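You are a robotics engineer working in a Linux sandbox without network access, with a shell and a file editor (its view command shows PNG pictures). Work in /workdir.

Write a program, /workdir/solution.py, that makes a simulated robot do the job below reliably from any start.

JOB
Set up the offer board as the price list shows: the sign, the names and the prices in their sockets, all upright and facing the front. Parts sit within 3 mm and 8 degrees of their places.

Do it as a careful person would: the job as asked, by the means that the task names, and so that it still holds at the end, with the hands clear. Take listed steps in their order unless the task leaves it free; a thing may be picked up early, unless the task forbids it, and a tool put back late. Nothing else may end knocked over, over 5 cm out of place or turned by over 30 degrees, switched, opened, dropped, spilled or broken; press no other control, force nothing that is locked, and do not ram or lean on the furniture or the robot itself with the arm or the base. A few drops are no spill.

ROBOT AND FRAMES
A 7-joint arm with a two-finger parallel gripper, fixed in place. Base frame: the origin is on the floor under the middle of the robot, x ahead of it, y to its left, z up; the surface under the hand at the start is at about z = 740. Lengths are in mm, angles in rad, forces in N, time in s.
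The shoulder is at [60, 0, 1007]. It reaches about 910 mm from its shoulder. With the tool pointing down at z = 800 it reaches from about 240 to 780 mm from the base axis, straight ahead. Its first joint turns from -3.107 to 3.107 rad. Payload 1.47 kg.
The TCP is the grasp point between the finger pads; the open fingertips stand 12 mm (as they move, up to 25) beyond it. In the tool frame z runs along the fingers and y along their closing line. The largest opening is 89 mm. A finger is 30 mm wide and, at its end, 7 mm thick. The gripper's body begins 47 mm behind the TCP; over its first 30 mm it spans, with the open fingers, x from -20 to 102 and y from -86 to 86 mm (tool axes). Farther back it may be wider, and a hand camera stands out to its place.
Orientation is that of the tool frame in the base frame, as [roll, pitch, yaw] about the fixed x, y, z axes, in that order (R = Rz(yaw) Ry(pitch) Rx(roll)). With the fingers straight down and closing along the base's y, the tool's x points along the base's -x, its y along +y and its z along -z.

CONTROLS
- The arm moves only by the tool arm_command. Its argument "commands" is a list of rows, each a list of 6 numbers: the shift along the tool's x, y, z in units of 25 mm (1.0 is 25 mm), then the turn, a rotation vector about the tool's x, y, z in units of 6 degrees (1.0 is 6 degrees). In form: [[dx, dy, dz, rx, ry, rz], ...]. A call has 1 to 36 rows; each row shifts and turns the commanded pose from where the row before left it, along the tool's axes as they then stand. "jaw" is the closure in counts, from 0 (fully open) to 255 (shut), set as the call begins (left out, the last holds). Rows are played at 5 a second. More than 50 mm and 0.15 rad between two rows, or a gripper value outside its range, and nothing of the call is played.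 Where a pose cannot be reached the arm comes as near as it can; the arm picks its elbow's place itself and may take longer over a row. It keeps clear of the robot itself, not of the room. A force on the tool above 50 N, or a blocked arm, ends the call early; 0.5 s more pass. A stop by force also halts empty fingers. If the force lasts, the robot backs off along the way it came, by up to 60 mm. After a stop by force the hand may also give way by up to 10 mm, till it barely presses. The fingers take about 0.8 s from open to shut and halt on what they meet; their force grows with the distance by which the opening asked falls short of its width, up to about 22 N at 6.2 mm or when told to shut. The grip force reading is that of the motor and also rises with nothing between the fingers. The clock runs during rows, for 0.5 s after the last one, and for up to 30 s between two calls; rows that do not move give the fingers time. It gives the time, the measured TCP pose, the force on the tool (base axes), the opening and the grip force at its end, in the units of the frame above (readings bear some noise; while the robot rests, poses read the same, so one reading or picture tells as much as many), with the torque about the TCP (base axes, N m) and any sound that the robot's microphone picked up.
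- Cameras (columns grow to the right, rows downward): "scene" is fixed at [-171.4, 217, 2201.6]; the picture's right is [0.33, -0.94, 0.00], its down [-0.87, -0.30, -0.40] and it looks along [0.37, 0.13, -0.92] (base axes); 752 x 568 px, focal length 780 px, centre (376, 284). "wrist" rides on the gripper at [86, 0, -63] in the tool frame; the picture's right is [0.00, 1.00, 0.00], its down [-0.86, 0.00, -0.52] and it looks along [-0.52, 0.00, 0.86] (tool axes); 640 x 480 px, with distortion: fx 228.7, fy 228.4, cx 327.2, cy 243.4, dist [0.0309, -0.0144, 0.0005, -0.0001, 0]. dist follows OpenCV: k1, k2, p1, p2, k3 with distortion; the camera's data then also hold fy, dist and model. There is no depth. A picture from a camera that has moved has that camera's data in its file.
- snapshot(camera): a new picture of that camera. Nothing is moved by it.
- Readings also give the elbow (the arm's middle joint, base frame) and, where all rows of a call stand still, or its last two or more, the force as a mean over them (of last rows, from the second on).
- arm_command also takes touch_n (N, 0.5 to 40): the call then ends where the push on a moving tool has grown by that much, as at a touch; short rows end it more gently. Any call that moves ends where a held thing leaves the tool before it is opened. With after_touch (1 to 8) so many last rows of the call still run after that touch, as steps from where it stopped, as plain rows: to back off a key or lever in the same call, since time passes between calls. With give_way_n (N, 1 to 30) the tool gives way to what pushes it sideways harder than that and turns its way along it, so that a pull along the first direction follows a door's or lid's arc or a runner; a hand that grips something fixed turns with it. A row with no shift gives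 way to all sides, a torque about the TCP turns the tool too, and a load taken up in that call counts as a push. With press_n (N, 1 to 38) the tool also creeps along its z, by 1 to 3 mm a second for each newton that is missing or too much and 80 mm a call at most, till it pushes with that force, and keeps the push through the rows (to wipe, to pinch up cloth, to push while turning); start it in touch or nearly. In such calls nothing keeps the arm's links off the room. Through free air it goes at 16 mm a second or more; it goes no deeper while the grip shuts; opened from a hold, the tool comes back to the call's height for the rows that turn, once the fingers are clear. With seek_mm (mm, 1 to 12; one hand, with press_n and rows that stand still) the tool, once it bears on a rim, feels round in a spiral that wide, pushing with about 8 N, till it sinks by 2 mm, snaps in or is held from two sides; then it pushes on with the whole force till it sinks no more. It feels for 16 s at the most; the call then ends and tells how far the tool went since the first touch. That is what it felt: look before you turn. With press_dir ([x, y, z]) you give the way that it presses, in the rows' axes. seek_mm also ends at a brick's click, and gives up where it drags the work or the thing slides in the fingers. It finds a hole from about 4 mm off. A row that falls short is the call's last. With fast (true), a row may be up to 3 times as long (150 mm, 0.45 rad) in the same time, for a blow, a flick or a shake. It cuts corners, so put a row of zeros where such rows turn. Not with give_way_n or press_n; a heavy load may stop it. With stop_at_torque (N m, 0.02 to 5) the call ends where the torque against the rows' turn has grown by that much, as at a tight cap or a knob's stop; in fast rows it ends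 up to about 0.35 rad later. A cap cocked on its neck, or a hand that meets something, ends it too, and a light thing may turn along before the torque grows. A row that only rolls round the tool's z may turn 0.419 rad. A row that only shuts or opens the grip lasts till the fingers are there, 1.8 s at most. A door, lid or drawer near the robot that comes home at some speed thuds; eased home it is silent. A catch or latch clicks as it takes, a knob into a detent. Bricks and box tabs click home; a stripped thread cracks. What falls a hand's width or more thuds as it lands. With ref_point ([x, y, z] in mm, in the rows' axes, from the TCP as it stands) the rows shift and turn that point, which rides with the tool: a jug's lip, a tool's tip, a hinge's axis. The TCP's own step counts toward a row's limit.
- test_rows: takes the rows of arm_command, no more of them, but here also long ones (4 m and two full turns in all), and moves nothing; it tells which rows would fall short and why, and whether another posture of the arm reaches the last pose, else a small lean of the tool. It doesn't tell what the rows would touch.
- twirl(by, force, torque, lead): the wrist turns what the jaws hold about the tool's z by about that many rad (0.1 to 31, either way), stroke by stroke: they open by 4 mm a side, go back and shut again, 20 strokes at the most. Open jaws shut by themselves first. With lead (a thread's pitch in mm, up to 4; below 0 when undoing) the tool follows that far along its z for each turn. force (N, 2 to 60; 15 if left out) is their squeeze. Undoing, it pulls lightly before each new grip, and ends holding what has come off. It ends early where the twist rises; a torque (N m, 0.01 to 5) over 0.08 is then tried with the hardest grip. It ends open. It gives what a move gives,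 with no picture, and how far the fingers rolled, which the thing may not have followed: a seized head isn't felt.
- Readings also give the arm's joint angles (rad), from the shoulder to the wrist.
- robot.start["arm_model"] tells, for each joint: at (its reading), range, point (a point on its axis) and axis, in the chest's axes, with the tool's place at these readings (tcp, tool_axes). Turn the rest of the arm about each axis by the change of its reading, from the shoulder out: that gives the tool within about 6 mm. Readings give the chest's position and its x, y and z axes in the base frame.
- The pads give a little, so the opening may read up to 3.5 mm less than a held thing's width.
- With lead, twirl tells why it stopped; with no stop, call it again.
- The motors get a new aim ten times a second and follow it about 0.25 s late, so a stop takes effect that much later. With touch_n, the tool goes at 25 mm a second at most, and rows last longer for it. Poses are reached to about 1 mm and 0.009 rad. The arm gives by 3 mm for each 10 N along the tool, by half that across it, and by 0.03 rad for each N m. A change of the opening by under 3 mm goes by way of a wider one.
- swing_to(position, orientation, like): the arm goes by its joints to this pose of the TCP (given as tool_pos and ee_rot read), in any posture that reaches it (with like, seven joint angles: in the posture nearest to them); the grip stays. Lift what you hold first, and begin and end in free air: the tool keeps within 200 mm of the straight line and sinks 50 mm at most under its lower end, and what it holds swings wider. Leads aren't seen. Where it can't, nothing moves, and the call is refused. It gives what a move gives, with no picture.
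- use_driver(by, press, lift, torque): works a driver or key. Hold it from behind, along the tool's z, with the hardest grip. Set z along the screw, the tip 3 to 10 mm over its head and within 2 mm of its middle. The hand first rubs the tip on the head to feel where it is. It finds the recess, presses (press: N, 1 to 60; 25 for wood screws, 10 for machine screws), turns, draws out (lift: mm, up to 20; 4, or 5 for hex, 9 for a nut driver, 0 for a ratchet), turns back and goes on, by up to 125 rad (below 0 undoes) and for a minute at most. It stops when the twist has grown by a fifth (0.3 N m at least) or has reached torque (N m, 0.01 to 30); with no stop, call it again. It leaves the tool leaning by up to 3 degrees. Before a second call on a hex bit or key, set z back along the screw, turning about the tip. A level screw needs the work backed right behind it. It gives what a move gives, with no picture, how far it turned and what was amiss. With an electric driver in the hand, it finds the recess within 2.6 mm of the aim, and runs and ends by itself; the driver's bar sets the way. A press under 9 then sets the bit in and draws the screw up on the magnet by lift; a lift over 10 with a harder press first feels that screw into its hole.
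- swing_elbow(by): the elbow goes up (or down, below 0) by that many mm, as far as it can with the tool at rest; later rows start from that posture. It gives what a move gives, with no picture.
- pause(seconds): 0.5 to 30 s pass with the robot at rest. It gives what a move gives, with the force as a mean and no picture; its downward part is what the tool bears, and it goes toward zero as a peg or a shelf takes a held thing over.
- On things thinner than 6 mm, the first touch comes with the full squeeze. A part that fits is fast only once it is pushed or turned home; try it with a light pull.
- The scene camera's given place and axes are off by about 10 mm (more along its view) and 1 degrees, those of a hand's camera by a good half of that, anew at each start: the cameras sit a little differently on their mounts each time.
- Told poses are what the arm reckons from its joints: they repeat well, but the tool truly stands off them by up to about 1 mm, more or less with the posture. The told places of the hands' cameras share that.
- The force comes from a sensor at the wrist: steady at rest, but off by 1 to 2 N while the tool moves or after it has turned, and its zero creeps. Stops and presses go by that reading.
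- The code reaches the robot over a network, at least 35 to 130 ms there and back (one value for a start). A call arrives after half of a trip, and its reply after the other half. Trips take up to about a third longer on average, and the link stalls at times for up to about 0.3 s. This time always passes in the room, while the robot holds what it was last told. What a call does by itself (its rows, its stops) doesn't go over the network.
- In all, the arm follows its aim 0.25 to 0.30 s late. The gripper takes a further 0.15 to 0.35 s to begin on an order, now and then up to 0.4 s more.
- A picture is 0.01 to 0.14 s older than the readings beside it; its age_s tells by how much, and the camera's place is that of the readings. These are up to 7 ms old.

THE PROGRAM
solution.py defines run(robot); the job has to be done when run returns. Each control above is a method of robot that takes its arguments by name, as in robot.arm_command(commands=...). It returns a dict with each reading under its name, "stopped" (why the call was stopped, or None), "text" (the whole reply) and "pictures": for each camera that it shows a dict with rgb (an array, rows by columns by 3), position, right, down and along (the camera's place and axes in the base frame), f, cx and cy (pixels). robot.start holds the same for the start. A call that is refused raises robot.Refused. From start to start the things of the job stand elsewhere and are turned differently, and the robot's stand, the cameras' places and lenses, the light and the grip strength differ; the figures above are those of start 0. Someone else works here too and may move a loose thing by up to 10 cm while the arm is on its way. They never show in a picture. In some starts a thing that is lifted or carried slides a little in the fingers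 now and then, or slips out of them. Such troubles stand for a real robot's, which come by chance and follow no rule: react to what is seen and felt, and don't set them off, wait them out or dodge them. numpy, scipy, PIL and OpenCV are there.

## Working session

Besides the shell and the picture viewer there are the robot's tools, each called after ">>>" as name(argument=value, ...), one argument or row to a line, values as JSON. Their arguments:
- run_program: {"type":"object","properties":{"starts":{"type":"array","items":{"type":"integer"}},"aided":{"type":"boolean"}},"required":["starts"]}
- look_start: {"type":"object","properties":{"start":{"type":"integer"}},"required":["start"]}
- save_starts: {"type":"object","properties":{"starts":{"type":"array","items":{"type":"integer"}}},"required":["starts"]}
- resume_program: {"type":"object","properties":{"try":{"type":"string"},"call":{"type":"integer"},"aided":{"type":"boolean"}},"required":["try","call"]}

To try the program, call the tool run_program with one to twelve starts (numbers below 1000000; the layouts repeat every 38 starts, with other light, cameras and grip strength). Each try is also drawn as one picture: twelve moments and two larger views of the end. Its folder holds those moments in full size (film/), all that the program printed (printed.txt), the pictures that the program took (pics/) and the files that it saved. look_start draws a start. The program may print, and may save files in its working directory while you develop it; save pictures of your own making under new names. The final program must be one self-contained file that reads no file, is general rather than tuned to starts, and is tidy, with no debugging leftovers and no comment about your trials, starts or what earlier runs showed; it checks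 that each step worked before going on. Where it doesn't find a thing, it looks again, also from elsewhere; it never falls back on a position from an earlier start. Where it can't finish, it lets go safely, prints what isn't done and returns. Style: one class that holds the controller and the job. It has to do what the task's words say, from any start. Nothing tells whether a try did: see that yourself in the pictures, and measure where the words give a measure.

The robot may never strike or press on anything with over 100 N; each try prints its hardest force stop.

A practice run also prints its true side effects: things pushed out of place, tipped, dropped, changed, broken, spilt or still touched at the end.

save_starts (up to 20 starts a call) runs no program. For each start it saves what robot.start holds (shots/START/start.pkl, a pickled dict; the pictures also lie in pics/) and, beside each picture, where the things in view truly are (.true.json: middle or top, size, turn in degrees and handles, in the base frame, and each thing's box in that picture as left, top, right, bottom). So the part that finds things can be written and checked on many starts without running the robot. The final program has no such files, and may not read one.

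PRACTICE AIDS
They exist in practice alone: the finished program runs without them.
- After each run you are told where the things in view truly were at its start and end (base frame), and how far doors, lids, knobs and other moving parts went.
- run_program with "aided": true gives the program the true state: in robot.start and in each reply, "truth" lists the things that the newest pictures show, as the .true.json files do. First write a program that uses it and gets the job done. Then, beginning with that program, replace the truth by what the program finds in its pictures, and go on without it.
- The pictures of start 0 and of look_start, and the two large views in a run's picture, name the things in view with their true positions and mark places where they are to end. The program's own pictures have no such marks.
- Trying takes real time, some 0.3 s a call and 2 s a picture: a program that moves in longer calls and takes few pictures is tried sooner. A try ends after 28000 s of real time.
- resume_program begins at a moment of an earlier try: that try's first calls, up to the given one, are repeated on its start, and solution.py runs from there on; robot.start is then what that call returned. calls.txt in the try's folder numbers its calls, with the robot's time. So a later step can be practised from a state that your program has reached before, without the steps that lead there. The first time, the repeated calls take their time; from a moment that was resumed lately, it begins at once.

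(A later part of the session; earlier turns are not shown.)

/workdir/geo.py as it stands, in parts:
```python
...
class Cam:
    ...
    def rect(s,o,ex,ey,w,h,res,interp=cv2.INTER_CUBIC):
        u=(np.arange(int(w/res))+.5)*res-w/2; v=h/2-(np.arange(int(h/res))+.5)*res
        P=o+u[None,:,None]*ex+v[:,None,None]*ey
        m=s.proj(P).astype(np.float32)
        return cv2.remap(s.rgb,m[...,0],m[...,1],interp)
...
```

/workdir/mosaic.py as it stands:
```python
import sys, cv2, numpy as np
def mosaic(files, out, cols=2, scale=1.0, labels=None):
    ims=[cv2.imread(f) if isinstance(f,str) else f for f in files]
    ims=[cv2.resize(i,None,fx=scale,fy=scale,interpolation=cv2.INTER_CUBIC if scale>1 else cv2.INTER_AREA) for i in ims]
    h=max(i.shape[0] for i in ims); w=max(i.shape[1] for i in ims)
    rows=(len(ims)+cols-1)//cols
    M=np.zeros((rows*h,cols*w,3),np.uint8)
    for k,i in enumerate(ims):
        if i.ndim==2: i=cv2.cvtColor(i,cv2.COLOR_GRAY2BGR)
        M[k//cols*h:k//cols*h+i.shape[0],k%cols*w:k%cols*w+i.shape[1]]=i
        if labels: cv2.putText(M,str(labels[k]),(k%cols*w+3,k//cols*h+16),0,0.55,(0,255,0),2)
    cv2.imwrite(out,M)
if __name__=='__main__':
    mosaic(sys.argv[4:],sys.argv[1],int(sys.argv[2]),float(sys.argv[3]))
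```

>>> run_program(
  starts=[25,22,6,19,7,18,14,3],
  aided=true,
)

```text
start 25: the program ran to its end; ended at 62 s after 47 calls; force stops 0; side effects: none; picture: runs/005_start25/film.png
truly, at the start (base frame, mm): offer board middle [366.0, 371.0, 798.0], turned -43.0 degrees; offer sign middle [228.0, 610.0, 772.0], turned -45.0 degrees; soy sauce name block middle [191.0, 472.0, 762.0], turned -113.0 degrees; number seven block middle [463.0, -16.0, 758.0], turned -61.0 degrees; number nine block middle [592.0, 131.0, 762.0], turned -171.0 degrees; number five block middle [725.0, -81.0, 758.0], turned -145.0 degrees; oyster sauce name block middle [189.0, 303.0, 758.0], turned 164.0 degrees; number five block middle [245.0, 198.0, 758.0], turned 136.0 degrees; number eight block middle [318.0, 88.0, 758.0], turned 143.0 degrees; number zero block middle [740.0, -23.0, 758.0], turned 77.0 degrees; sugar name block middle [121.0, 592.0, 762.0], turned -136.0 degrees; number three block middle [643.0, -108.0, 758.0], turned -166.0 degrees; number six block middle [324.0, 160.0, 758.0], turned 150.0 degrees; number zero block middle [390.0, 71.0, 758.0], turned -110.0 degrees; number two block middle [481.0, 92.0, 762.0], turned -65.0 degrees; number one block middle [569.0, 95.0, 762.0], turned -45.0 degrees
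truly, at the end (base frame, mm): offer board middle [366.0, 371.0, 798.0], turned -43.0 degrees; offer sign middle [228.0, 610.0, 772.0], turned -45.0 degrees; soy sauce name block middle [191.0, 472.0, 762.0], turned -113.0 degrees; number seven block middle [463.0, -16.0, 758.0], turned -61.0 degrees; number nine block middle [592.0, 131.0, 762.0], turned -171.0 degrees; number five block middle [725.0, -81.0, 758.0], turned -145.0 degrees; oyster sauce name block middle [189.0, 303.0, 758.0], turned 164.0 degrees; number five block middle [245.0, 198.0, 758.0], turned 136.0 degrees; number eight block middle [318.0, 88.0, 758.0], turned 143.0 degrees; number zero block middle [740.0, -23.0, 758.0], turned 77.0 degrees; sugar name block middle [121.0, 592.0, 762.0], turned -136.0 degrees; number three block middle [643.0, -108.0, 758.0], turned -166.0 degrees; number six block middle [324.0, 160.0, 758.0], turned 150.0 degrees; number zero block middle [390.0, 71.0, 758.0], turned -110.0 degrees; vinegar name block middle [93.0, 518.0, 762.0], turned -51.0 degrees; name tray middle [152.0, 534.0, 746.0], turned -45.0 degrees
survey [464.4, -147.1, 1119.9] [ 0.01 -0.   -0.    0.   -0.01 -0.    0.  ] 3.2 88.9 None
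survey [450.6, 181.0, 1119.7] [-0.01  0.    0.01 -0.    0.    0.   -0.  ] 5.9 88.9 None
survey [208.1, 403.8, 1119.9] [ 0.01  0.   -0.01  0.   -0.01 -0.    0.01] 8.6 88.9 None
board [348.4, 350.0, 980.0] [-0.01 -0.    0.02 -0.    0.01  0.   -0.01] 11.0 88.9 None
board [398.3, 333.6, 950.1] [ 0.02  0.   -0.02 -0.    0.    0.   -0.  ] 13.6 88.9 None
board [340.6, 385.8, 960.4] [-0.1  0.   0.1 -0.   0.   0.  -0. ] 18.3 88.9 None
board [412.0, 388.3, 990.2] [-0.01 -0.    0.02  0.   -0.01  0.    0.01] 24.2 88.9 None
mid [568.0, -93.7, 905.0] [ 0.04 -0.   -0.04  0.    0.01  0.   -0.01] 28.2 88.9 None
mid [436.5, -15.6, 904.3] [-0.03  0.    0.03 -0.    0.01 -0.   -0.01] 30.5 88.9 None
mid [513.0, 84.0, 905.2] [-0.01 -0.    0.   -0.    0.    0.   -0.  ] 32.5 88.9 None
mid [318.5, 88.0, 905.0] [-0.01  0.    0.01 -0.    0.01  0.   -0.01] 35.0 88.9 None
mid [245.3, 198.0, 905.3] [-0.02 -0.    0.02  0.    0.01 -0.   -0.01] 36.6 88.9 None
mid [178.6, 423.6, 905.1] [-0.05 -0.    0.05  0.    0.01  0.   -0.01] 39.0 88.9 None
mid [204.8, 526.1, 930.2] [-0.07 -0.    0.07 -0.   -0.01  0.    0.01] 41.2 88.9 None
hand [-85.9, 566.9, 1010.6] [-0.04 -0.    0.05 -0.   -0.02  0.    0.01] 45.6 88.9 None
hand [-85.9, 567.0, 1010.7] [-0.04 -0.    0.05 -0.   -0.02  0.    0.01] 48.5 19.6 None
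hand [-85.3, 566.6, 1010.6] [-0.08 -0.    0.1   0.   -0.04 -0.    0.02] 51.2 19.6 None
hand [-86.1, 566.6, 1010.4] [-0.05 -0.    0.06  0.01 -0.02 -0.    0.02] 54.0 19.6 None
hand [-86.2, 566.6, 1010.4] [-0.05 -0.    0.06  0.01 -0.02 -0.    0.02] 56.6 36.3 None
hand [-86.2, 566.6, 1010.4] [-0.05 -0.    0.06  0.01 -0.02 -0.    0.02] 59.1 54.3 None
hand [-86.2, 566.6, 1010.4] [-0.05 -0.    0.06  0.01 -0.02 -0.    0.02] 61.7 71.5 None
89.21812391281128

start 22: the program ran to its end; ended at 35 s after 26 calls; force stops 0; side effects: none; picture: runs/005_start22/film.png
truly, at the start (base frame, mm): offer board middle [436.0, 359.0, 798.0], turned -49.0 degrees; offer sign middle [289.0, 621.0, 772.0], turned -43.0 degrees; soy sauce name block middle [237.0, 522.0, 762.0], turned -40.0 degrees; number seven block middle [679.0, 414.0, 758.0], turned 74.0 degrees; number nine block middle [748.0, 355.0, 758.0], turned 154.0 degrees; number five block middle [682.0, 287.0, 758.0], turned 81.0 degrees; oyster sauce name block middle [204.0, 331.0, 758.0], turned 171.0 degrees; number five block middle [610.0, 300.0, 749.0], turned -179.0 degrees; number eight block middle [396.0, 107.0, 758.0], turned -113.0 degrees; number zero block middle [440.0, 123.0, 749.0], turned -65.0 degrees; sugar name block middle [278.0, 559.0, 762.0], turned -60.0 degrees; number three block middle [670.0, 67.0, 762.0], turned 71.0 degrees; number six block middle [283.0, 291.0, 758.0], turned -174.0 degrees; number zero block middle [689.0, -145.0, 758.0], turned 6.0 degrees; number two block middle [552.0, 92.0, 762.0], turned -65.0 degrees; number one block middle [640.0, 95.0, 762.0], turned -45.0 degrees
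truly, at the end (base frame, mm): offer board middle [436.0, 359.0, 798.0], turned -49.0 degrees; offer sign middle [289.0, 621.0, 772.0], turned -43.0 degrees; soy sauce name block middle [237.0, 522.0, 762.0], turned -40.0 degrees; number seven block middle [679.0, 414.0, 758.0], turned 74.0 degrees; number nine block middle [748.0, 355.0, 758.0], turned 154.0 degrees; number five block middle [682.0, 287.0, 758.0], turned 81.0 degrees; oyster sauce name block middle [204.0, 331.0, 758.0], turned 171.0 degrees; number five block middle [610.0, 300.0, 749.0], turned -179.0 degrees; number eight block middle [396.0, 107.0, 758.0], turned -113.0 degrees; number zero block middle [440.0, 123.0, 749.0], turned -65.0 degrees; sugar name block middle [278.0, 559.0, 762.0], turned -60.0 degrees; number three block middle [670.0, 67.0, 762.0], turned 71.0 degrees; number six block middle [283.0, 291.0, 758.0], turned -174.0 degrees; number zero block middle [689.0, -145.0, 758.0], turned 6.0 degrees; vinegar name block middle [157.0, 524.0, 762.0], turned -49.0 degrees; name tray middle [215.0, 542.0, 746.0], turned -43.0 degrees
survey [464.4, -147.0, 1119.9] [ 0.02  0.   -0.02 -0.   -0.01  0.    0.01] 3.5 88.8 None
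survey [449.5, 182.2, 1120.3] [-0.01  0.    0.01 -0.    0.    0.    0.  ] 5.3 88.8 None
survey [207.9, 403.5, 1119.9] [ 0.01  0.   -0.01 -0.   -0.    0.    0.  ] 7.8 88.8 None
board [417.0, 339.5, 979.8] [-0.01  0.    0.    0.    0.01  0.   -0.01] 9.4 88.8 None
board [463.2, 317.4, 949.6] [ 0.02  0.   -0.02 -0.    0.01  0.   -0.01] 12.7 88.8 None
board [412.0, 376.3, 959.4] [ 0.08  0.   -0.09  0.    0.01 -0.   -0.01] 17.0 88.8 None
board [484.3, 370.8, 989.9] [-0.06 -0.    0.07  0.01 -0.03 -0.01  0.02] 22.7 88.8 None
mid [600.8, -124.6, 929.5] [ 0.08 -0.   -0.08  0.    0.02 -0.01 -0.01] 26.5 88.8 None
mid [589.2, 57.5, 930.3] [-0.08  0.    0.08 -0.01 -0.01  0.01  0.  ] 28.6 88.8 None
mid [383.2, 102.1, 905.3] [-0.01 -0.    0.01  0.    0.01  0.   -0.01] 30.1 88.8 None
mid [592.1, 244.8, 929.8] [-0.07  0.    0.08 -0.01 -0.04  0.01  0.03] 31.6 88.8 None
mid [272.4, 277.2, 904.7] [ 0.02 -0.   -0.02  0.   -0.01 -0.    0.01] 33.1 88.8 None
mid [249.0, 486.1, 929.4] [-0.15  0.    0.15 -0.   -0.02  0.    0.02] 34.5 88.8 None
56.81130814552307

start 6: the program ran to its end; ended at 42 s after 32 calls; force stops 0; side effects: none; picture: runs/005_start6/film.png
truly, at the start (base frame, mm): offer board middle [458.0, 109.0, 798.0], turned -93.0 degrees; offer sign middle [546.0, 390.0, 772.0], turned -93.0 degrees; soy sauce name block middle [650.0, 121.0, 758.0], turned -1.0 degrees; number seven block middle [304.0, -40.0, 758.0], turned -18.0 degrees; number nine block middle [513.0, -248.0, 762.0], turned -90.0 degrees; number five block middle [614.0, -44.0, 758.0], turned -81.0 degrees; oyster sauce name block middle [639.0, 371.0, 758.0], turned -76.0 degrees; number five block middle [511.0, -360.0, 758.0], turned -88.0 degrees; number eight block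 middle [771.0, 40.0, 758.0], turned 17.0 degrees; number zero block middle [302.0, 29.0, 758.0], turned -34.0 degrees; sugar name block middle [260.0, 322.0, 749.0], turned 97.0 degrees; number three block middle [287.0, -253.0, 758.0], turned 102.0 degrees; number six block middle [484.0, -457.0, 758.0], turned -151.0 degrees; number zero block middle [459.0, -186.0, 762.0], turned 78.0 degrees; number two block middle [355.0, -175.0, 762.0], turned -110.0 degrees
truly, at the end (base frame, mm): offer board middle [458.0, 109.0, 798.0], turned -93.0 degrees; offer sign middle [546.0, 390.0, 772.0], turned -93.0 degrees; soy sauce name block middle [650.0, 121.0, 758.0], turned -1.0 degrees; number seven block middle [304.0, -40.0, 758.0], turned -18.0 degrees; number nine block middle [513.0, -248.0, 762.0], turned -90.0 degrees; number five block middle [614.0, -44.0, 758.0], turned -81.0 degrees; oyster sauce name block middle [639.0, 371.0, 758.0], turned -76.0 degrees; number five block middle [511.0, -360.0, 758.0], turned -88.0 degrees; number eight block middle [771.0, 40.0, 758.0], turned 17.0 degrees; number zero block middle [302.0, 29.0, 758.0], turned -34.0 degrees; sugar name block middle [260.0, 322.0, 749.0], turned 97.0 degrees; number three block middle [287.0, -253.0, 758.0], turned 102.0 degrees; number six block middle [484.0, -457.0, 758.0], turned -151.0 degrees; number zero block middle [459.0, -186.0, 762.0], turned 78.0 degrees; vinegar name block middle [386.0, 428.0, 762.0], turned -99.0 degrees; name tray middle [438.0, 395.0, 746.0], turned -93.0 degrees
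survey [463.7, -146.8, 1119.8] [ 0.01  0.   -0.01  0.   -0.01  0.    0.01] 3.5 88.7 None
survey [449.6, 182.2, 1119.4] [-0.01 -0.    0.01  0.    0.   -0.01 -0.01] 5.2 88.7 None
survey [207.8, 404.2, 1119.9] [ 0.01 -0.   -0.01  0.   -0.   -0.01  0.  ] 7.8 88.7 None
board [432.4, 102.2, 980.5] [-0.    0.    0.   -0.    0.01  0.   -0.  ] 10.5 88.7 None
board [462.1, 60.0, 949.6] [ 0.03  0.   -0.03 -0.   -0.    0.    0.01] 13.0 88.7 None
board [445.8, 135.6, 959.8] [-0.09 -0.    0.09  0.01  0.02 -0.01 -0.02] 17.4 88.7 None
board [506.3, 96.8, 989.9] [ 0.15 -0.   -0.15  0.   -0.01 -0.    0.01] 23.4 88.7 None
mid [279.8, -244.9, 905.3] [ 0.03 -0.   -0.04  0.   -0.01  0.    0.01] 27.2 88.7 None
mid [426.9, -395.1, 930.1] [ 0.05  0.   -0.04 -0.01  0.01  0.01 -0.01] 28.7 88.7 None
mid [463.6, -222.4, 904.9] [-0.1   0.    0.09 -0.    0.01  0.   -0.01] 30.8 88.7 None
mid [326.3, -44.3, 905.1] [ 0.01 -0.01 -0.01  0.   -0.01 -0.    0.  ] 32.3 88.7 None
mid [547.5, -38.6, 904.3] [-0.03  0.    0.03  0.    0.    0.   -0.  ] 34.9 88.7 None
mid [664.0, 33.4, 930.4] [-0.01 -0.    0.   -0.   -0.    0.01  0.  ] 36.8 88.7 None
mid [572.7, 104.7, 930.5] [-0.08 -0.01  0.08  0.01 -0.   -0.01  0.  ] 38.0 88.7 None
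mid [553.4, 316.1, 930.1] [-0.03 -0.    0.03  0.   -0.01  0.01  0.01] 39.3 88.7 None
mid [250.5, 305.0, 904.6] [-0.03  0.    0.02  0.    0.02 -0.01 -0.02] 41.6 88.7 None
69.14795851707458

start 19: the program ran to its end; ended at 31 s after 30 calls; force stops 0; side effects: none; picture: runs/005_start19/film.png
truly, at the start (base frame, mm): offer board middle [471.0, 515.0, 798.0], turned -141.0 degrees; offer sign middle [264.0, 716.0, 772.0], turned -45.0 degrees; soy sauce name block middle [86.0, 495.0, 758.0], turned 150.0 degrees; number seven block middle [680.0, 15.0, 758.0], turned 159.0 degrees; number nine block middle [414.0, 327.0, 758.0], turned 148.0 degrees; number five block middle [426.0, 149.0, 758.0], turned -25.0 degrees; oyster sauce name block middle [100.0, 740.0, 749.0], turned 45.0 degrees; number five block middle [629.0, 296.0, 762.0], turned 89.0 degrees; number eight block middle [391.0, 269.0, 758.0], turned -176.0 degrees; number zero block middle [354.0, 299.0, 758.0], turned -100.0 degrees; sugar name block middle [293.0, 790.0, 758.0], turned -32.0 degrees; number three block middle [742.0, 25.0, 758.0], turned 0.0 degrees; number six block middle [542.0, 46.0, 758.0], turned 9.0 degrees; number zero block middle [658.0, 149.0, 762.0], turned 108.0 degrees; number two block middle [516.0, 198.0, 762.0], turned -65.0 degrees; number one block middle [605.0, 202.0, 762.0], turned -45.0 degrees
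truly, at the end (base frame, mm): offer board middle [471.0, 515.0, 798.0], turned -141.0 degrees; offer sign middle [264.0, 716.0, 772.0], turned -45.0 degrees; soy sauce name block middle [86.0, 495.0, 758.0], turned 150.0 degrees; number seven block middle [680.0, 15.0, 758.0], turned 159.0 degrees; number nine block middle [414.0, 327.0, 758.0], turned 148.0 degrees; number five block middle [426.0, 149.0, 758.0], turned -25.0 degrees; oyster sauce name block middle [100.0, 740.0, 749.0], turned 45.0 degrees; number five block middle [629.0, 296.0, 762.0], turned 89.0 degrees; number eight block middle [391.0, 269.0, 758.0], turned -176.0 degrees; number zero block middle [354.0, 299.0, 758.0], turned -100.0 degrees; sugar name block middle [293.0, 790.0, 758.0], turned -32.0 degrees; number three block middle [742.0, 25.0, 758.0], turned 0.0 degrees; number six block middle [542.0, 46.0, 758.0], turned 9.0 degrees; number zero block middle [658.0, 149.0, 762.0], turned 108.0 degrees; vinegar name block middle [129.0, 624.0, 762.0], turned -51.0 degrees; name tray middle [187.0, 640.0, 746.0], turned -45.0 degrees
survey [464.4, -146.9, 1119.7] [ 0.04 -0.   -0.03  0.   -0.02 -0.    0.01] 3.7 88.9 None
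survey [449.3, 182.4, 1119.5] [-0.01  0.    0.01  0.    0.01  0.   -0.  ] 5.5 88.9 None
survey [206.7, 404.4, 1119.8] [ 0.01  0.   -0.   -0.   -0.01  0.    0.01] 7.5 88.9 None
board [454.1, 493.3, 979.7] [ 0.    0.   -0.   -0.01  0.    0.01 -0.  ] 9.2 88.9 None
board [504.0, 477.4, 949.9] [-0.03 -0.    0.05  0.01 -0.03 -0.01  0.02] 11.6 88.9 None
board [445.9, 528.4, 959.5] [ 0.01 -0.   -0.02  0.    0.02 -0.   -0.01] 15.8 88.9 None
no ik board
mid [596.4, 12.7, 929.9] [ 0.13  0.   -0.14  0.    0.01  0.   -0.01] 18.6 88.9 None
mid [493.7, 42.0, 904.8] [ 0.09 -0.   -0.09  0.01 -0.02 -0.01  0.02] 19.8 88.9 None
mid [578.5, 129.8, 930.2] [ 0.02  0.   -0.02 -0.01 -0.01  0.01  0.01] 21.0 88.9 None
mid [402.9, 139.4, 905.0] [-0.01 -0.    0.01  0.    0.   -0.   -0.  ] 22.5 88.9 None
mid [550.4, 255.3, 930.4] [-0.06 -0.    0.07 -0.   -0.02  0.    0.01] 24.0 88.9 None
mid [380.1, 294.6, 905.1] [-0.01  0.    0.01  0.   -0.   -0.    0.  ] 26.0 88.9 None
mid [235.5, 594.4, 929.5] [-0.03  0.    0.03 -0.   -0.03  0.    0.03] 27.6 88.9 None
mid [94.1, 619.0, 929.7] [-0.04  0.    0.04  0.   -0.02 -0.    0.02] 28.7 88.9 None
mid [83.3, 444.3, 904.6] [-0.08  0.    0.08 -0.    0.02  0.   -0.01] 30.8 88.9 None
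53.378241777420044

start 7: the program ran to its end; ended at 27 s after 24 calls; force stops 0; side effects: none; picture: runs/005_start7/film.png
truly, at the start (base frame, mm): offer board middle [503.0, 528.0, 798.0], turned -140.0 degrees; offer sign middle [273.0, 727.0, 772.0], turned -52.0 degrees; soy sauce name block middle [259.0, 397.0, 758.0], turned 0.0 degrees; number seven block middle [646.0, 364.0, 758.0], turned 75.0 degrees; number nine block middle [515.0, 293.0, 762.0], turned 139.0 degrees; number five block middle [572.0, 313.0, 762.0], turned 4.0 degrees; oyster sauce name block middle [374.0, 344.0, 758.0], turned -1.0 degrees; number five block middle [703.0, 84.0, 758.0], turned -127.0 degrees; number eight block middle [443.0, 302.0, 758.0], turned 132.0 degrees; number zero block middle [778.0, 175.0, 758.0], turned -12.0 degrees; sugar name block middle [185.0, 660.0, 762.0], turned -35.0 degrees; number three block middle [289.0, 310.0, 758.0], turned 113.0 degrees; number six block middle [359.0, 231.0, 758.0], turned -26.0 degrees; number zero block middle [422.0, 184.0, 758.0], turned 115.0 degrees; vinegar name block middle [128.0, 652.0, 762.0], turned -58.0 degrees; name tray middle [188.0, 661.0, 746.0], turned -52.0 degrees
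truly, at the end (base frame, mm): offer board middle [550.0, 565.0, 798.0], turned -133.0 degrees; offer sign middle [273.0, 727.0, 772.0], turned -52.0 degrees; soy sauce name block middle [259.0, 397.0, 758.0], turned 0.0 degrees; number seven block middle [646.0, 364.0, 758.0], turned 75.0 degrees; number nine block middle [515.0, 293.0, 762.0], turned 139.0 degrees; number five block middle [572.0, 313.0, 762.0], turned 4.0 degrees; oyster sauce name block middle [374.0, 344.0, 758.0], turned -1.0 degrees; number five block middle [703.0, 84.0, 758.0], turned -127.0 degrees; number eight block middle [443.0, 302.0, 758.0], turned 132.0 degrees; number zero block middle [778.0, 175.0, 758.0], turned -12.0 degrees; sugar name block middle [185.0, 660.0, 762.0], turned -35.0 degrees; number three block middle [289.0, 310.0, 758.0], turned 113.0 degrees; number six block middle [359.0, 231.0, 758.0], turned -26.0 degrees; number zero block middle [422.0, 184.0, 758.0], turned 115.0 degrees; vinegar name block middle [128.0, 652.0, 762.0], turned -58.0 degrees; name tray middle [188.0, 661.0, 746.0], turned -52.0 degrees
survey [463.3, -147.2, 1120.5] [ 0.02 -0.   -0.01  0.   -0.01 -0.    0.  ] 2.8 88.8 None
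survey [449.5, 181.3, 1120.0] [-0.01  0.    0.   -0.    0.01  0.   -0.01] 5.3 88.8 None
survey [206.9, 403.8, 1119.8] [ 0.01  0.   -0.01 -0.   -0.01  0.    0.01] 7.2 88.8 None
board [485.0, 507.6, 981.3] [-0.02 -0.    0.03 -0.   -0.02  0.    0.01] 9.7 88.8 None
board [534.9, 489.4, 950.8] [-0.01 -0.01  0.03  0.01 -0.03 -0.    0.01] 12.2 88.8 None
board [478.1, 542.3, 959.3] [ 0.   -0.   -0.01  0.01  0.01 -0.01 -0.01] 17.2 88.8 None
no ik board
mid [613.3, 71.6, 930.3] [ 0.04 -0.   -0.04  0.    0.01 -0.   -0.01] 19.8 88.8 None
mid [397.5, 171.6, 905.4] [-0.01 -0.01  0.01  0.01  0.   -0.01  0.  ] 21.2 88.8 None
mid [505.5, 273.0, 930.1] [-0.06  0.    0.06 -0.   -0.    0.    0.  ] 22.6 88.8 None
mid [345.6, 312.2, 904.7] [-0.04  0.    0.03 -0.    0.01 -0.   -0.01] 24.5 88.8 None
mid [234.4, 595.0, 930.4] [-0.04 -0.    0.04 -0.   -0.02  0.01  0.01] 25.9 88.8 None
mid [118.4, 559.9, 930.6] [-0.14 -0.    0.14  0.   -0.04 -0.    0.03] 27.1 88.8 None
43.93376016616821

start 18: the program ran to its end; ended at 30 s after 30 calls; force stops 0; side effects: none; picture: runs/005_start18/film.png
truly, at the start (base frame, mm): offer board middle [399.0, 574.0, 798.0], turned -134.0 degrees; offer sign middle [193.0, 787.0, 772.0], turned -45.0 degrees; soy sauce name block middle [120.0, 747.0, 762.0], turned 156.0 degrees; number seven block middle [358.0, 222.0, 758.0], turned 143.0 degrees; number nine block middle [480.0, 118.0, 758.0], turned -144.0 degrees; number five block middle [482.0, 384.0, 762.0], turned -6.0 degrees; oyster sauce name block middle [13.0, 661.0, 762.0], turned 144.0 degrees; number five block middle [524.0, 344.0, 762.0], turned 22.0 degrees; number eight block middle [698.0, 242.0, 758.0], turned 124.0 degrees; number zero block middle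 [269.0, 323.0, 758.0], turned -156.0 degrees; sugar name block middle [202.0, 508.0, 758.0], turned 134.0 degrees; number three block middle [344.0, 372.0, 758.0], turned 155.0 degrees; number six block middle [529.0, 485.0, 758.0], turned -27.0 degrees; number zero block middle [554.0, 296.0, 762.0], turned 137.0 degrees; vinegar name block middle [58.0, 694.0, 762.0], turned -51.0 degrees; name tray middle [117.0, 711.0, 746.0], turned -45.0 degrees
truly, at the end (base frame, mm): offer board middle [399.0, 574.0, 798.0], turned -134.0 degrees; offer sign middle [193.0, 787.0, 772.0], turned -45.0 degrees; soy sauce name block middle [120.0, 747.0, 762.0], turned 156.0 degrees; number seven block middle [358.0, 222.0, 758.0], turned 143.0 degrees; number nine block middle [480.0, 118.0, 758.0], turned -144.0 degrees; number five block middle [482.0, 384.0, 762.0], turned -6.0 degrees; oyster sauce name block middle [13.0, 661.0, 762.0], turned 144.0 degrees; number five block middle [524.0, 344.0, 762.0], turned 22.0 degrees; number eight block middle [698.0, 242.0, 758.0], turned 124.0 degrees; number zero block middle [269.0, 323.0, 758.0], turned -156.0 degrees; sugar name block middle [202.0, 508.0, 758.0], turned 134.0 degrees; number three block middle [344.0, 372.0, 758.0], turned 155.0 degrees; number six block middle [529.0, 485.0, 758.0], turned -27.0 degrees; number zero block middle [554.0, 296.0, 762.0], turned 137.0 degrees; vinegar name block middle [58.0, 694.0, 762.0], turned -51.0 degrees; name tray middle [117.0, 711.0, 746.0], turned -45.0 degrees
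survey [463.6, -147.5, 1120.1] [ 0.02  0.   -0.02 -0.   -0.01  0.01  0.01] 3.1 88.8 None
survey [449.2, 182.3, 1119.6] [-0.01 -0.    0.01  0.    0.   -0.   -0.01] 4.8 88.8 None
survey [207.0, 404.6, 1120.3] [ 0.02  0.   -0.01 -0.01 -0.01  0.    0.  ] 6.6 88.8 None
board [384.7, 551.0, 980.2] [ 0.07  0.   -0.07 -0.01  0.04  0.01 -0.02] 8.3 88.8 None
board [437.1, 541.4, 950.3] [-0.02 -0.    0.03  0.01 -0.02 -0.    0.01] 10.7 88.8 None
board [371.7, 584.6, 960.5] [ 0.01  0.   -0.01 -0.    0.01 -0.   -0.  ] 14.9 88.8 None
no ik board
mid [445.8, 108.2, 905.1] [-0.01 -0.    0.01  0.    0.   -0.   -0.01] 17.5 88.8 None
mid [605.0, 207.0, 930.3] [-0.06  0.    0.06 -0.   -0.02  0.    0.01] 19.0 88.8 None
mid [493.1, 259.2, 904.7] [-0.15  0.    0.15 -0.   -0.01 -0.    0.  ] 20.8 88.8 None
mid [343.1, 210.4, 905.0] [-0.02 -0.    0.02  0.    0.01 -0.   -0.01] 22.1 88.8 None
mid [461.9, 414.7, 930.1] [ 0.    0.   -0.   -0.01  0.    0.   -0.  ] 23.6 88.8 None
mid [318.0, 337.9, 904.9] [-0.07  0.    0.07  0.    0.02 -0.   -0.02] 25.6 88.8 None
mid [185.6, 451.6, 905.9] [-0.08  0.    0.08 -0.01  0.    0.01  0.  ] 26.9 88.8 None
mid [163.5, 611.7, 929.9] [-0.04  0.    0.04 -0.01 -0.02  0.01  0.01] 28.4 88.8 None
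mid [58.0, 591.2, 930.5] [ 0.02 -0.   -0.02  0.    0.01  0.   -0.01] 29.6 88.8 None
52.69307780265808

start 14: the program ran to its end; ended at 37 s after 30 calls; force stops 0; side effects: none; picture: runs/005_start14/film.png
truly, at the start (base frame, mm): offer board middle [334.0, 420.0, 798.0], turned -46.0 degrees; offer sign middle [193.0, 646.0, 772.0], turned -45.0 degrees; soy sauce name block middle [142.0, 350.0, 758.0], turned -163.0 degrees; number seven block middle [260.0, 212.0, 758.0], turned 133.0 degrees; number nine block middle [585.0, 288.0, 758.0], turned -169.0 degrees; number five block middle [535.0, 45.0, 762.0], turned 37.0 degrees; oyster sauce name block middle [231.0, 280.0, 758.0], turned 21.0 degrees; number five block middle [633.0, 17.0, 758.0], turned 61.0 degrees; number eight block middle [571.0, 83.0, 762.0], turned -94.0 degrees; number zero block middle [359.0, 214.0, 749.0], turned -135.0 degrees; sugar name block middle [88.0, 655.0, 762.0], turned -131.0 degrees; number three block middle [386.0, 70.0, 758.0], turned 172.0 degrees; number six block middle [487.0, -6.0, 758.0], turned 141.0 degrees; number zero block middle [524.0, -84.0, 758.0], turned -106.0 degrees; number two block middle [445.0, 127.0, 762.0], turned -65.0 degrees; number one block middle [534.0, 131.0, 762.0], turned -45.0 degrees
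truly, at the end (base frame, mm): offer board middle [334.0, 420.0, 798.0], turned -46.0 degrees; offer sign middle [193.0, 646.0, 772.0], turned -45.0 degrees; soy sauce name block middle [142.0, 350.0, 758.0], turned -163.0 degrees; number seven block middle [260.0, 212.0, 758.0], turned 133.0 degrees; number nine block middle [585.0, 288.0, 758.0], turned -169.0 degrees; number five block middle [535.0, 45.0, 762.0], turned 37.0 degrees; oyster sauce name block middle [231.0, 280.0, 758.0], turned 21.0 degrees; number five block middle [633.0, 17.0, 758.0], turned 61.0 degrees; number eight block middle [571.0, 83.0, 762.0], turned -94.0 degrees; number zero block middle [359.0, 214.0, 749.0], turned -135.0 degrees; sugar name block middle [88.0, 655.0, 762.0], turned -131.0 degrees; number three block middle [386.0, 70.0, 758.0], turned 172.0 degrees; number six block middle [487.0, -6.0, 758.0], turned 141.0 degrees; number zero block middle [524.0, -84.0, 758.0], turned -106.0 degrees; name tray middle [117.0, 569.0, 746.0], turned -45.0 degrees; vinegar name block middle [58.0, 553.0, 762.0], turned -51.0 degrees
survey [464.2, -147.3, 1120.0] [ 0.02  0.   -0.01 -0.   -0.01  0.    0.01] 3.6 88.8 None
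survey [449.9, 180.5, 1119.9] [-0.01 -0.    0.01  0.    0.   -0.   -0.01] 6.1 88.8 None
survey [207.2, 403.6, 1119.7] [ 0.   -0.   -0.   -0.   -0.    0.    0.01] 8.7 88.8 None
board [319.1, 397.0, 979.9] [-0.02  0.    0.02  0.    0.   -0.   -0.  ] 10.3 88.8 None
board [370.3, 385.4, 949.8] [ 0.05 -0.   -0.06  0.    0.01 -0.   -0.01] 12.8 88.8 None
board [307.3, 430.9, 960.5] [ 0.02 -0.   -0.02  0.    0.01 -0.   -0.  ] 17.2 88.8 None
board [378.6, 442.9, 990.3] [-0.08  0.    0.09 -0.   -0.02  0.    0.02] 22.9 88.8 None
mid [479.5, -76.0, 905.1] [ 0.03 -0.   -0.03  0.   -0.    0.    0.  ] 26.8 88.8 None
mid [562.4, 15.1, 904.8] [-0.07  0.    0.07 -0.   -0.    0.01  0.  ] 28.0 88.8 None
mid [377.5, 68.1, 904.7] [-0.01 -0.01  0.02  0.01  0.   -0.01 -0.01] 29.5 88.8 None
mid [486.2, 117.7, 904.7] [-0.05  0.    0.04 -0.    0.01  0.   -0.01] 30.9 88.8 None
mid [516.9, 251.0, 904.3] [-0.17  0.    0.17 -0.   -0.02  0.    0.01] 32.2 88.8 None
mid [343.6, 203.1, 905.1] [-0.02 -0.01  0.02  0.01  0.   -0.01 -0.  ] 33.6 88.8 None
mid [226.9, 273.9, 904.8] [-0.03 -0.    0.03  0.    0.01 -0.   -0.  ] 35.0 88.8 None
mid [173.7, 555.1, 929.8] [ 0.01  0.   -0.01 -0.01  0.01  0.01 -0.  ] 36.5 88.8 None
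56.344759464263916

start 3: the program ran to its end; ended at 40 s after 30 calls; force stops 0; side effects: none; picture: runs/005_start3/film.png
truly, at the start (base frame, mm): offer board middle [414.0, 400.0, 798.0], turned -45.0 degrees; offer sign middle [220.0, 619.0, 772.0], turned 103.0 degrees; soy sauce name block middle [226.0, 348.0, 758.0], turned -106.0 degrees; number seven block middle [446.0, 567.0, 758.0], turned 63.0 degrees; number nine block middle [322.0, 210.0, 758.0], turned 159.0 degrees; number five block middle [594.0, 16.0, 762.0], turned -41.0 degrees; oyster sauce name block middle [69.0, 432.0, 758.0], turned -72.0 degrees; number five block middle [237.0, 270.0, 758.0], turned -47.0 degrees; number eight block middle [603.0, 360.0, 758.0], turned 137.0 degrees; number zero block middle [479.0, 38.0, 758.0], turned -87.0 degrees; sugar name block middle [313.0, 696.0, 758.0], turned 126.0 degrees; number three block middle [292.0, 253.0, 758.0], turned 8.0 degrees; number six block middle [342.0, 287.0, 758.0], turned -29.0 degrees; number zero block middle [393.0, 145.0, 758.0], turned 9.0 degrees; number two block middle [516.0, 127.0, 762.0], turned -65.0 degrees; number tray middle [583.0, 152.0, 746.0], turned -45.0 degrees
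truly, at the end (base frame, mm): offer board middle [414.0, 400.0, 798.0], turned -45.0 degrees; offer sign middle [220.0, 619.0, 772.0], turned 103.0 degrees; soy sauce name block middle [226.0, 348.0, 758.0], turned -106.0 degrees; number seven block middle [446.0, 567.0, 758.0], turned 63.0 degrees; number nine block middle [322.0, 210.0, 758.0], turned 159.0 degrees; number five block middle [594.0, 16.0, 762.0], turned -41.0 degrees; oyster sauce name block middle [69.0, 432.0, 758.0], turned -72.0 degrees; number five block middle [237.0, 270.0, 758.0], turned -47.0 degrees; number eight block middle [603.0, 360.0, 758.0], turned 137.0 degrees; number zero block middle [479.0, 38.0, 758.0], turned -87.0 degrees; sugar name block middle [313.0, 696.0, 758.0], turned 126.0 degrees; number three block middle [292.0, 253.0, 758.0], turned 8.0 degrees; number six block middle [342.0, 287.0, 758.0], turned -29.0 degrees; number zero block middle [393.0, 145.0, 758.0], turned 9.0 degrees; vinegar name block middle [129.0, 553.0, 762.0], turned -51.0 degrees; name tray middle [187.0, 569.0, 746.0], turned -45.0 degrees
survey [464.1, -148.1, 1119.9] [ 0.02  0.   -0.02 -0.   -0.01 -0.    0.01] 3.6 88.9 None
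survey [449.7, 182.0, 1120.4] [-0.01  0.    0.01 -0.   -0.    0.    0.  ] 5.7 88.9 None
survey [206.4, 404.2, 1119.7] [ 0.01 -0.   -0.    0.   -0.   -0.    0.  ] 7.7 88.9 None
board [396.2, 379.8, 979.7] [-0.01  0.    0.01 -0.    0.01  0.01 -0.01] 9.2 88.9 None
board [444.8, 361.2, 950.4] [-0.01 -0.    0.01  0.   -0.   -0.   -0.  ] 11.8 88.9 None
board [389.9, 415.3, 960.1] [ 0.03  0.   -0.04  0.    0.01 -0.   -0.01] 16.2 88.9 None
board [461.3, 416.1, 990.4] [-0.01 -0.    0.01  0.   -0.01 -0.    0.01] 22.0 88.9 None
mid [533.3, 14.1, 904.8] [ 0.16 -0.   -0.16  0.   -0.01 -0.    0.01] 25.9 88.9 None
mid [473.2, 114.5, 905.5] [ 0.03  0.   -0.03 -0.01 -0.    0.01  0.  ] 27.9 88.9 None
mid [527.0, 309.0, 929.7] [ 0.01  0.   -0.01 -0.    0.    0.01 -0.  ] 29.2 88.9 None
mid [315.1, 204.9, 905.4] [ 0.01  0.   -0.01 -0.   -0.   -0.    0.  ] 31.6 88.9 None
mid [390.0, 483.3, 929.9] [-0.03 -0.    0.02  0.   -0.   -0.   -0.  ] 34.1 88.9 None
mid [216.0, 328.0, 905.5] [-0.03 -0.    0.03  0.    0.02 -0.   -0.02] 36.4 88.9 None
mid [271.4, 583.0, 930.2] [-0.03  0.    0.03 -0.   -0.03  0.    0.03] 38.1 88.9 None
mid [67.6, 397.0, 904.5] [-0.05 -0.01  0.05  0.01  0.02 -0.01 -0.02] 39.7 88.9 None
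65.72433018684387
```

```bash
cd /workdir; cat runs/*start25/printed.txt; tail -qn1 runs/0*/printed.txt | cut -c1-100; ls -d runs/*
```

```text
survey [464.4, -147.1, 1119.9] [ 0.01 -0.   -0.    0.   -0.01 -0.    0.  ] 3.2 88.9 None
survey [450.6, 181.0, 1119.7] [-0.01  0.    0.01 -0.    0.    0.   -0.  ] 5.9 88.9 None
survey [208.1, 403.8, 1119.9] [ 0.01  0.   -0.01  0.   -0.01 -0.    0.01] 8.6 88.9 None
board [348.4, 350.0, 980.0] [-0.01 -0.    0.02 -0.    0.01  0.   -0.01] 11.0 88.9 None
board [398.3, 333.6, 950.1] [ 0.02  0.   -0.02 -0.    0.    0.   -0.  ] 13.6 88.9 None
board [340.6, 385.8, 960.4] [-0.1  0.   0.1 -0.   0.   0.  -0. ] 18.3 88.9 None
board [412.0, 388.3, 990.2] [-0.01 -0.    0.02  0.   -0.01  0.    0.01] 24.2 88.9 None
mid [568.0, -93.7, 905.0] [ 0.04 -0.   -0.04  0.    0.01  0.   -0.01] 28.2 88.9 None
mid [436.5, -15.6, 904.3] [-0.03  0.    0.03 -0.    0.01 -0.   -0.01] 30.5 88.9 None
mid [513.0, 84.0, 905.2] [-0.01 -0.    0.   -0.    0.    0.   -0.  ] 32.5 88.9 None
mid [318.5, 88.0, 905.0] [-0.01  0.    0.01 -0.    0.01  0.   -0.01] 35.0 88.9 None
mid [245.3, 198.0, 905.3] [-0.02 -0.    0.02  0.    0.01 -0.   -0.01] 36.6 88.9 None
mid [178.6, 423.6, 905.1] [-0.05 -0.    0.05  0.    0.01  0.   -0.01] 39.0 88.9 None
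mid [204.8, 526.1, 930.2] [-0.07 -0.    0.07 -0.   -0.01  0.    0.01] 41.2 88.9 None
hand [-85.9, 566.9, 1010.6] [-0.04 -0.    0.05 -0.   -0.02  0.    0.01] 45.6 88.9 None
hand [-85.9, 567.0, 1010.7] [-0.04 -0.    0.05 -0.   -0.02  0.    0.01] 48.5 19.6 None
hand [-85.3, 566.6, 1010.6] [-0.08 -0.    0.1   0.   -0.04 -0.    0.02] 51.2 19.6 None
hand [-86.1, 566.6, 1010.4] [-0.05 -0.    0.06  0.01 -0.02 -0.    0.02] 54.0 19.6 None
hand [-86.2, 566.6, 1010.4] [-0.05 -0.    0.06  0.01 -0.02 -0.    0.02] 56.6 36.3 None
hand [-86.2, 566.6, 1010.4] [-0.05 -0.    0.06  0.01 -0.02 -0.    0.02] 59.1 54.3 None
hand [-86.2, 566.6, 1010.4] [-0.05 -0.    0.06  0.01 -0.02 -0.    0.02] 61.7 71.5 None
89.21812391281128
{'stopped': None, 'text': "would fall short: row 1 (row 1: the arm would meet the robot's body; shor
56.344759464263916
52.69307780265808
53.378241777420044
56.81130814552307
89.21812391281128
65.72433018684387
69.14795851707458
43.93376016616821
runs/003_start22
runs/004_start0
runs/005_start14
runs/005_start18
runs/005_start19
runs/005_start22
runs/005_start25
runs/005_start3
runs/005_start6
runs/005_start7
```

```bash
cd /workdir; cat > t4.py <<'E'
from geo import *
from mosaic import mosaic
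L=pickle.load(open('runs/005_start25/log.pkl','rb'))
ims=[]
for t,r,s in L:
    if t!='hand': continue
    c=Cam(s['pictures']['scene']); R=Rot.from_euler('xyz',r['ee_rot']).as_matrix(); p=np.array(r['tool_pos'])
    ex=R[:,0] if abs(R[:,0]@c.R[:,2])<.5 else R[:,1]
    im=c.rect(p-R[:,2]*110,ex,-R[:,2],280,320,.5)[...,::-1]; im=(255*(im/255.)**.6).astype(np.uint8)
    for k in range(-140,141,20): 
        for z in range(-260,50,20): cv2.circle(im,(280+2*k,540+2*z),2 if k and z else 3,(0,0,255) if k and z else (0,255,0),-1)
    ims.append(im)
mosaic([ims[i] for i in (0,1,2,3,4,5)],'tmp/a.png',3,1)
ims=[]
for st in (22,19,6):
    L=pickle.load(open(f'runs/005_start{st}/log.pkl','rb'))
    ims+=[s['pictures']['wrist']['rgb'][...,::-1] for t,r,s in L[:3]]
mosaic(ims,'tmp/b.png',3,1)
E
python3 t4.py
```

```text
(no output)
```

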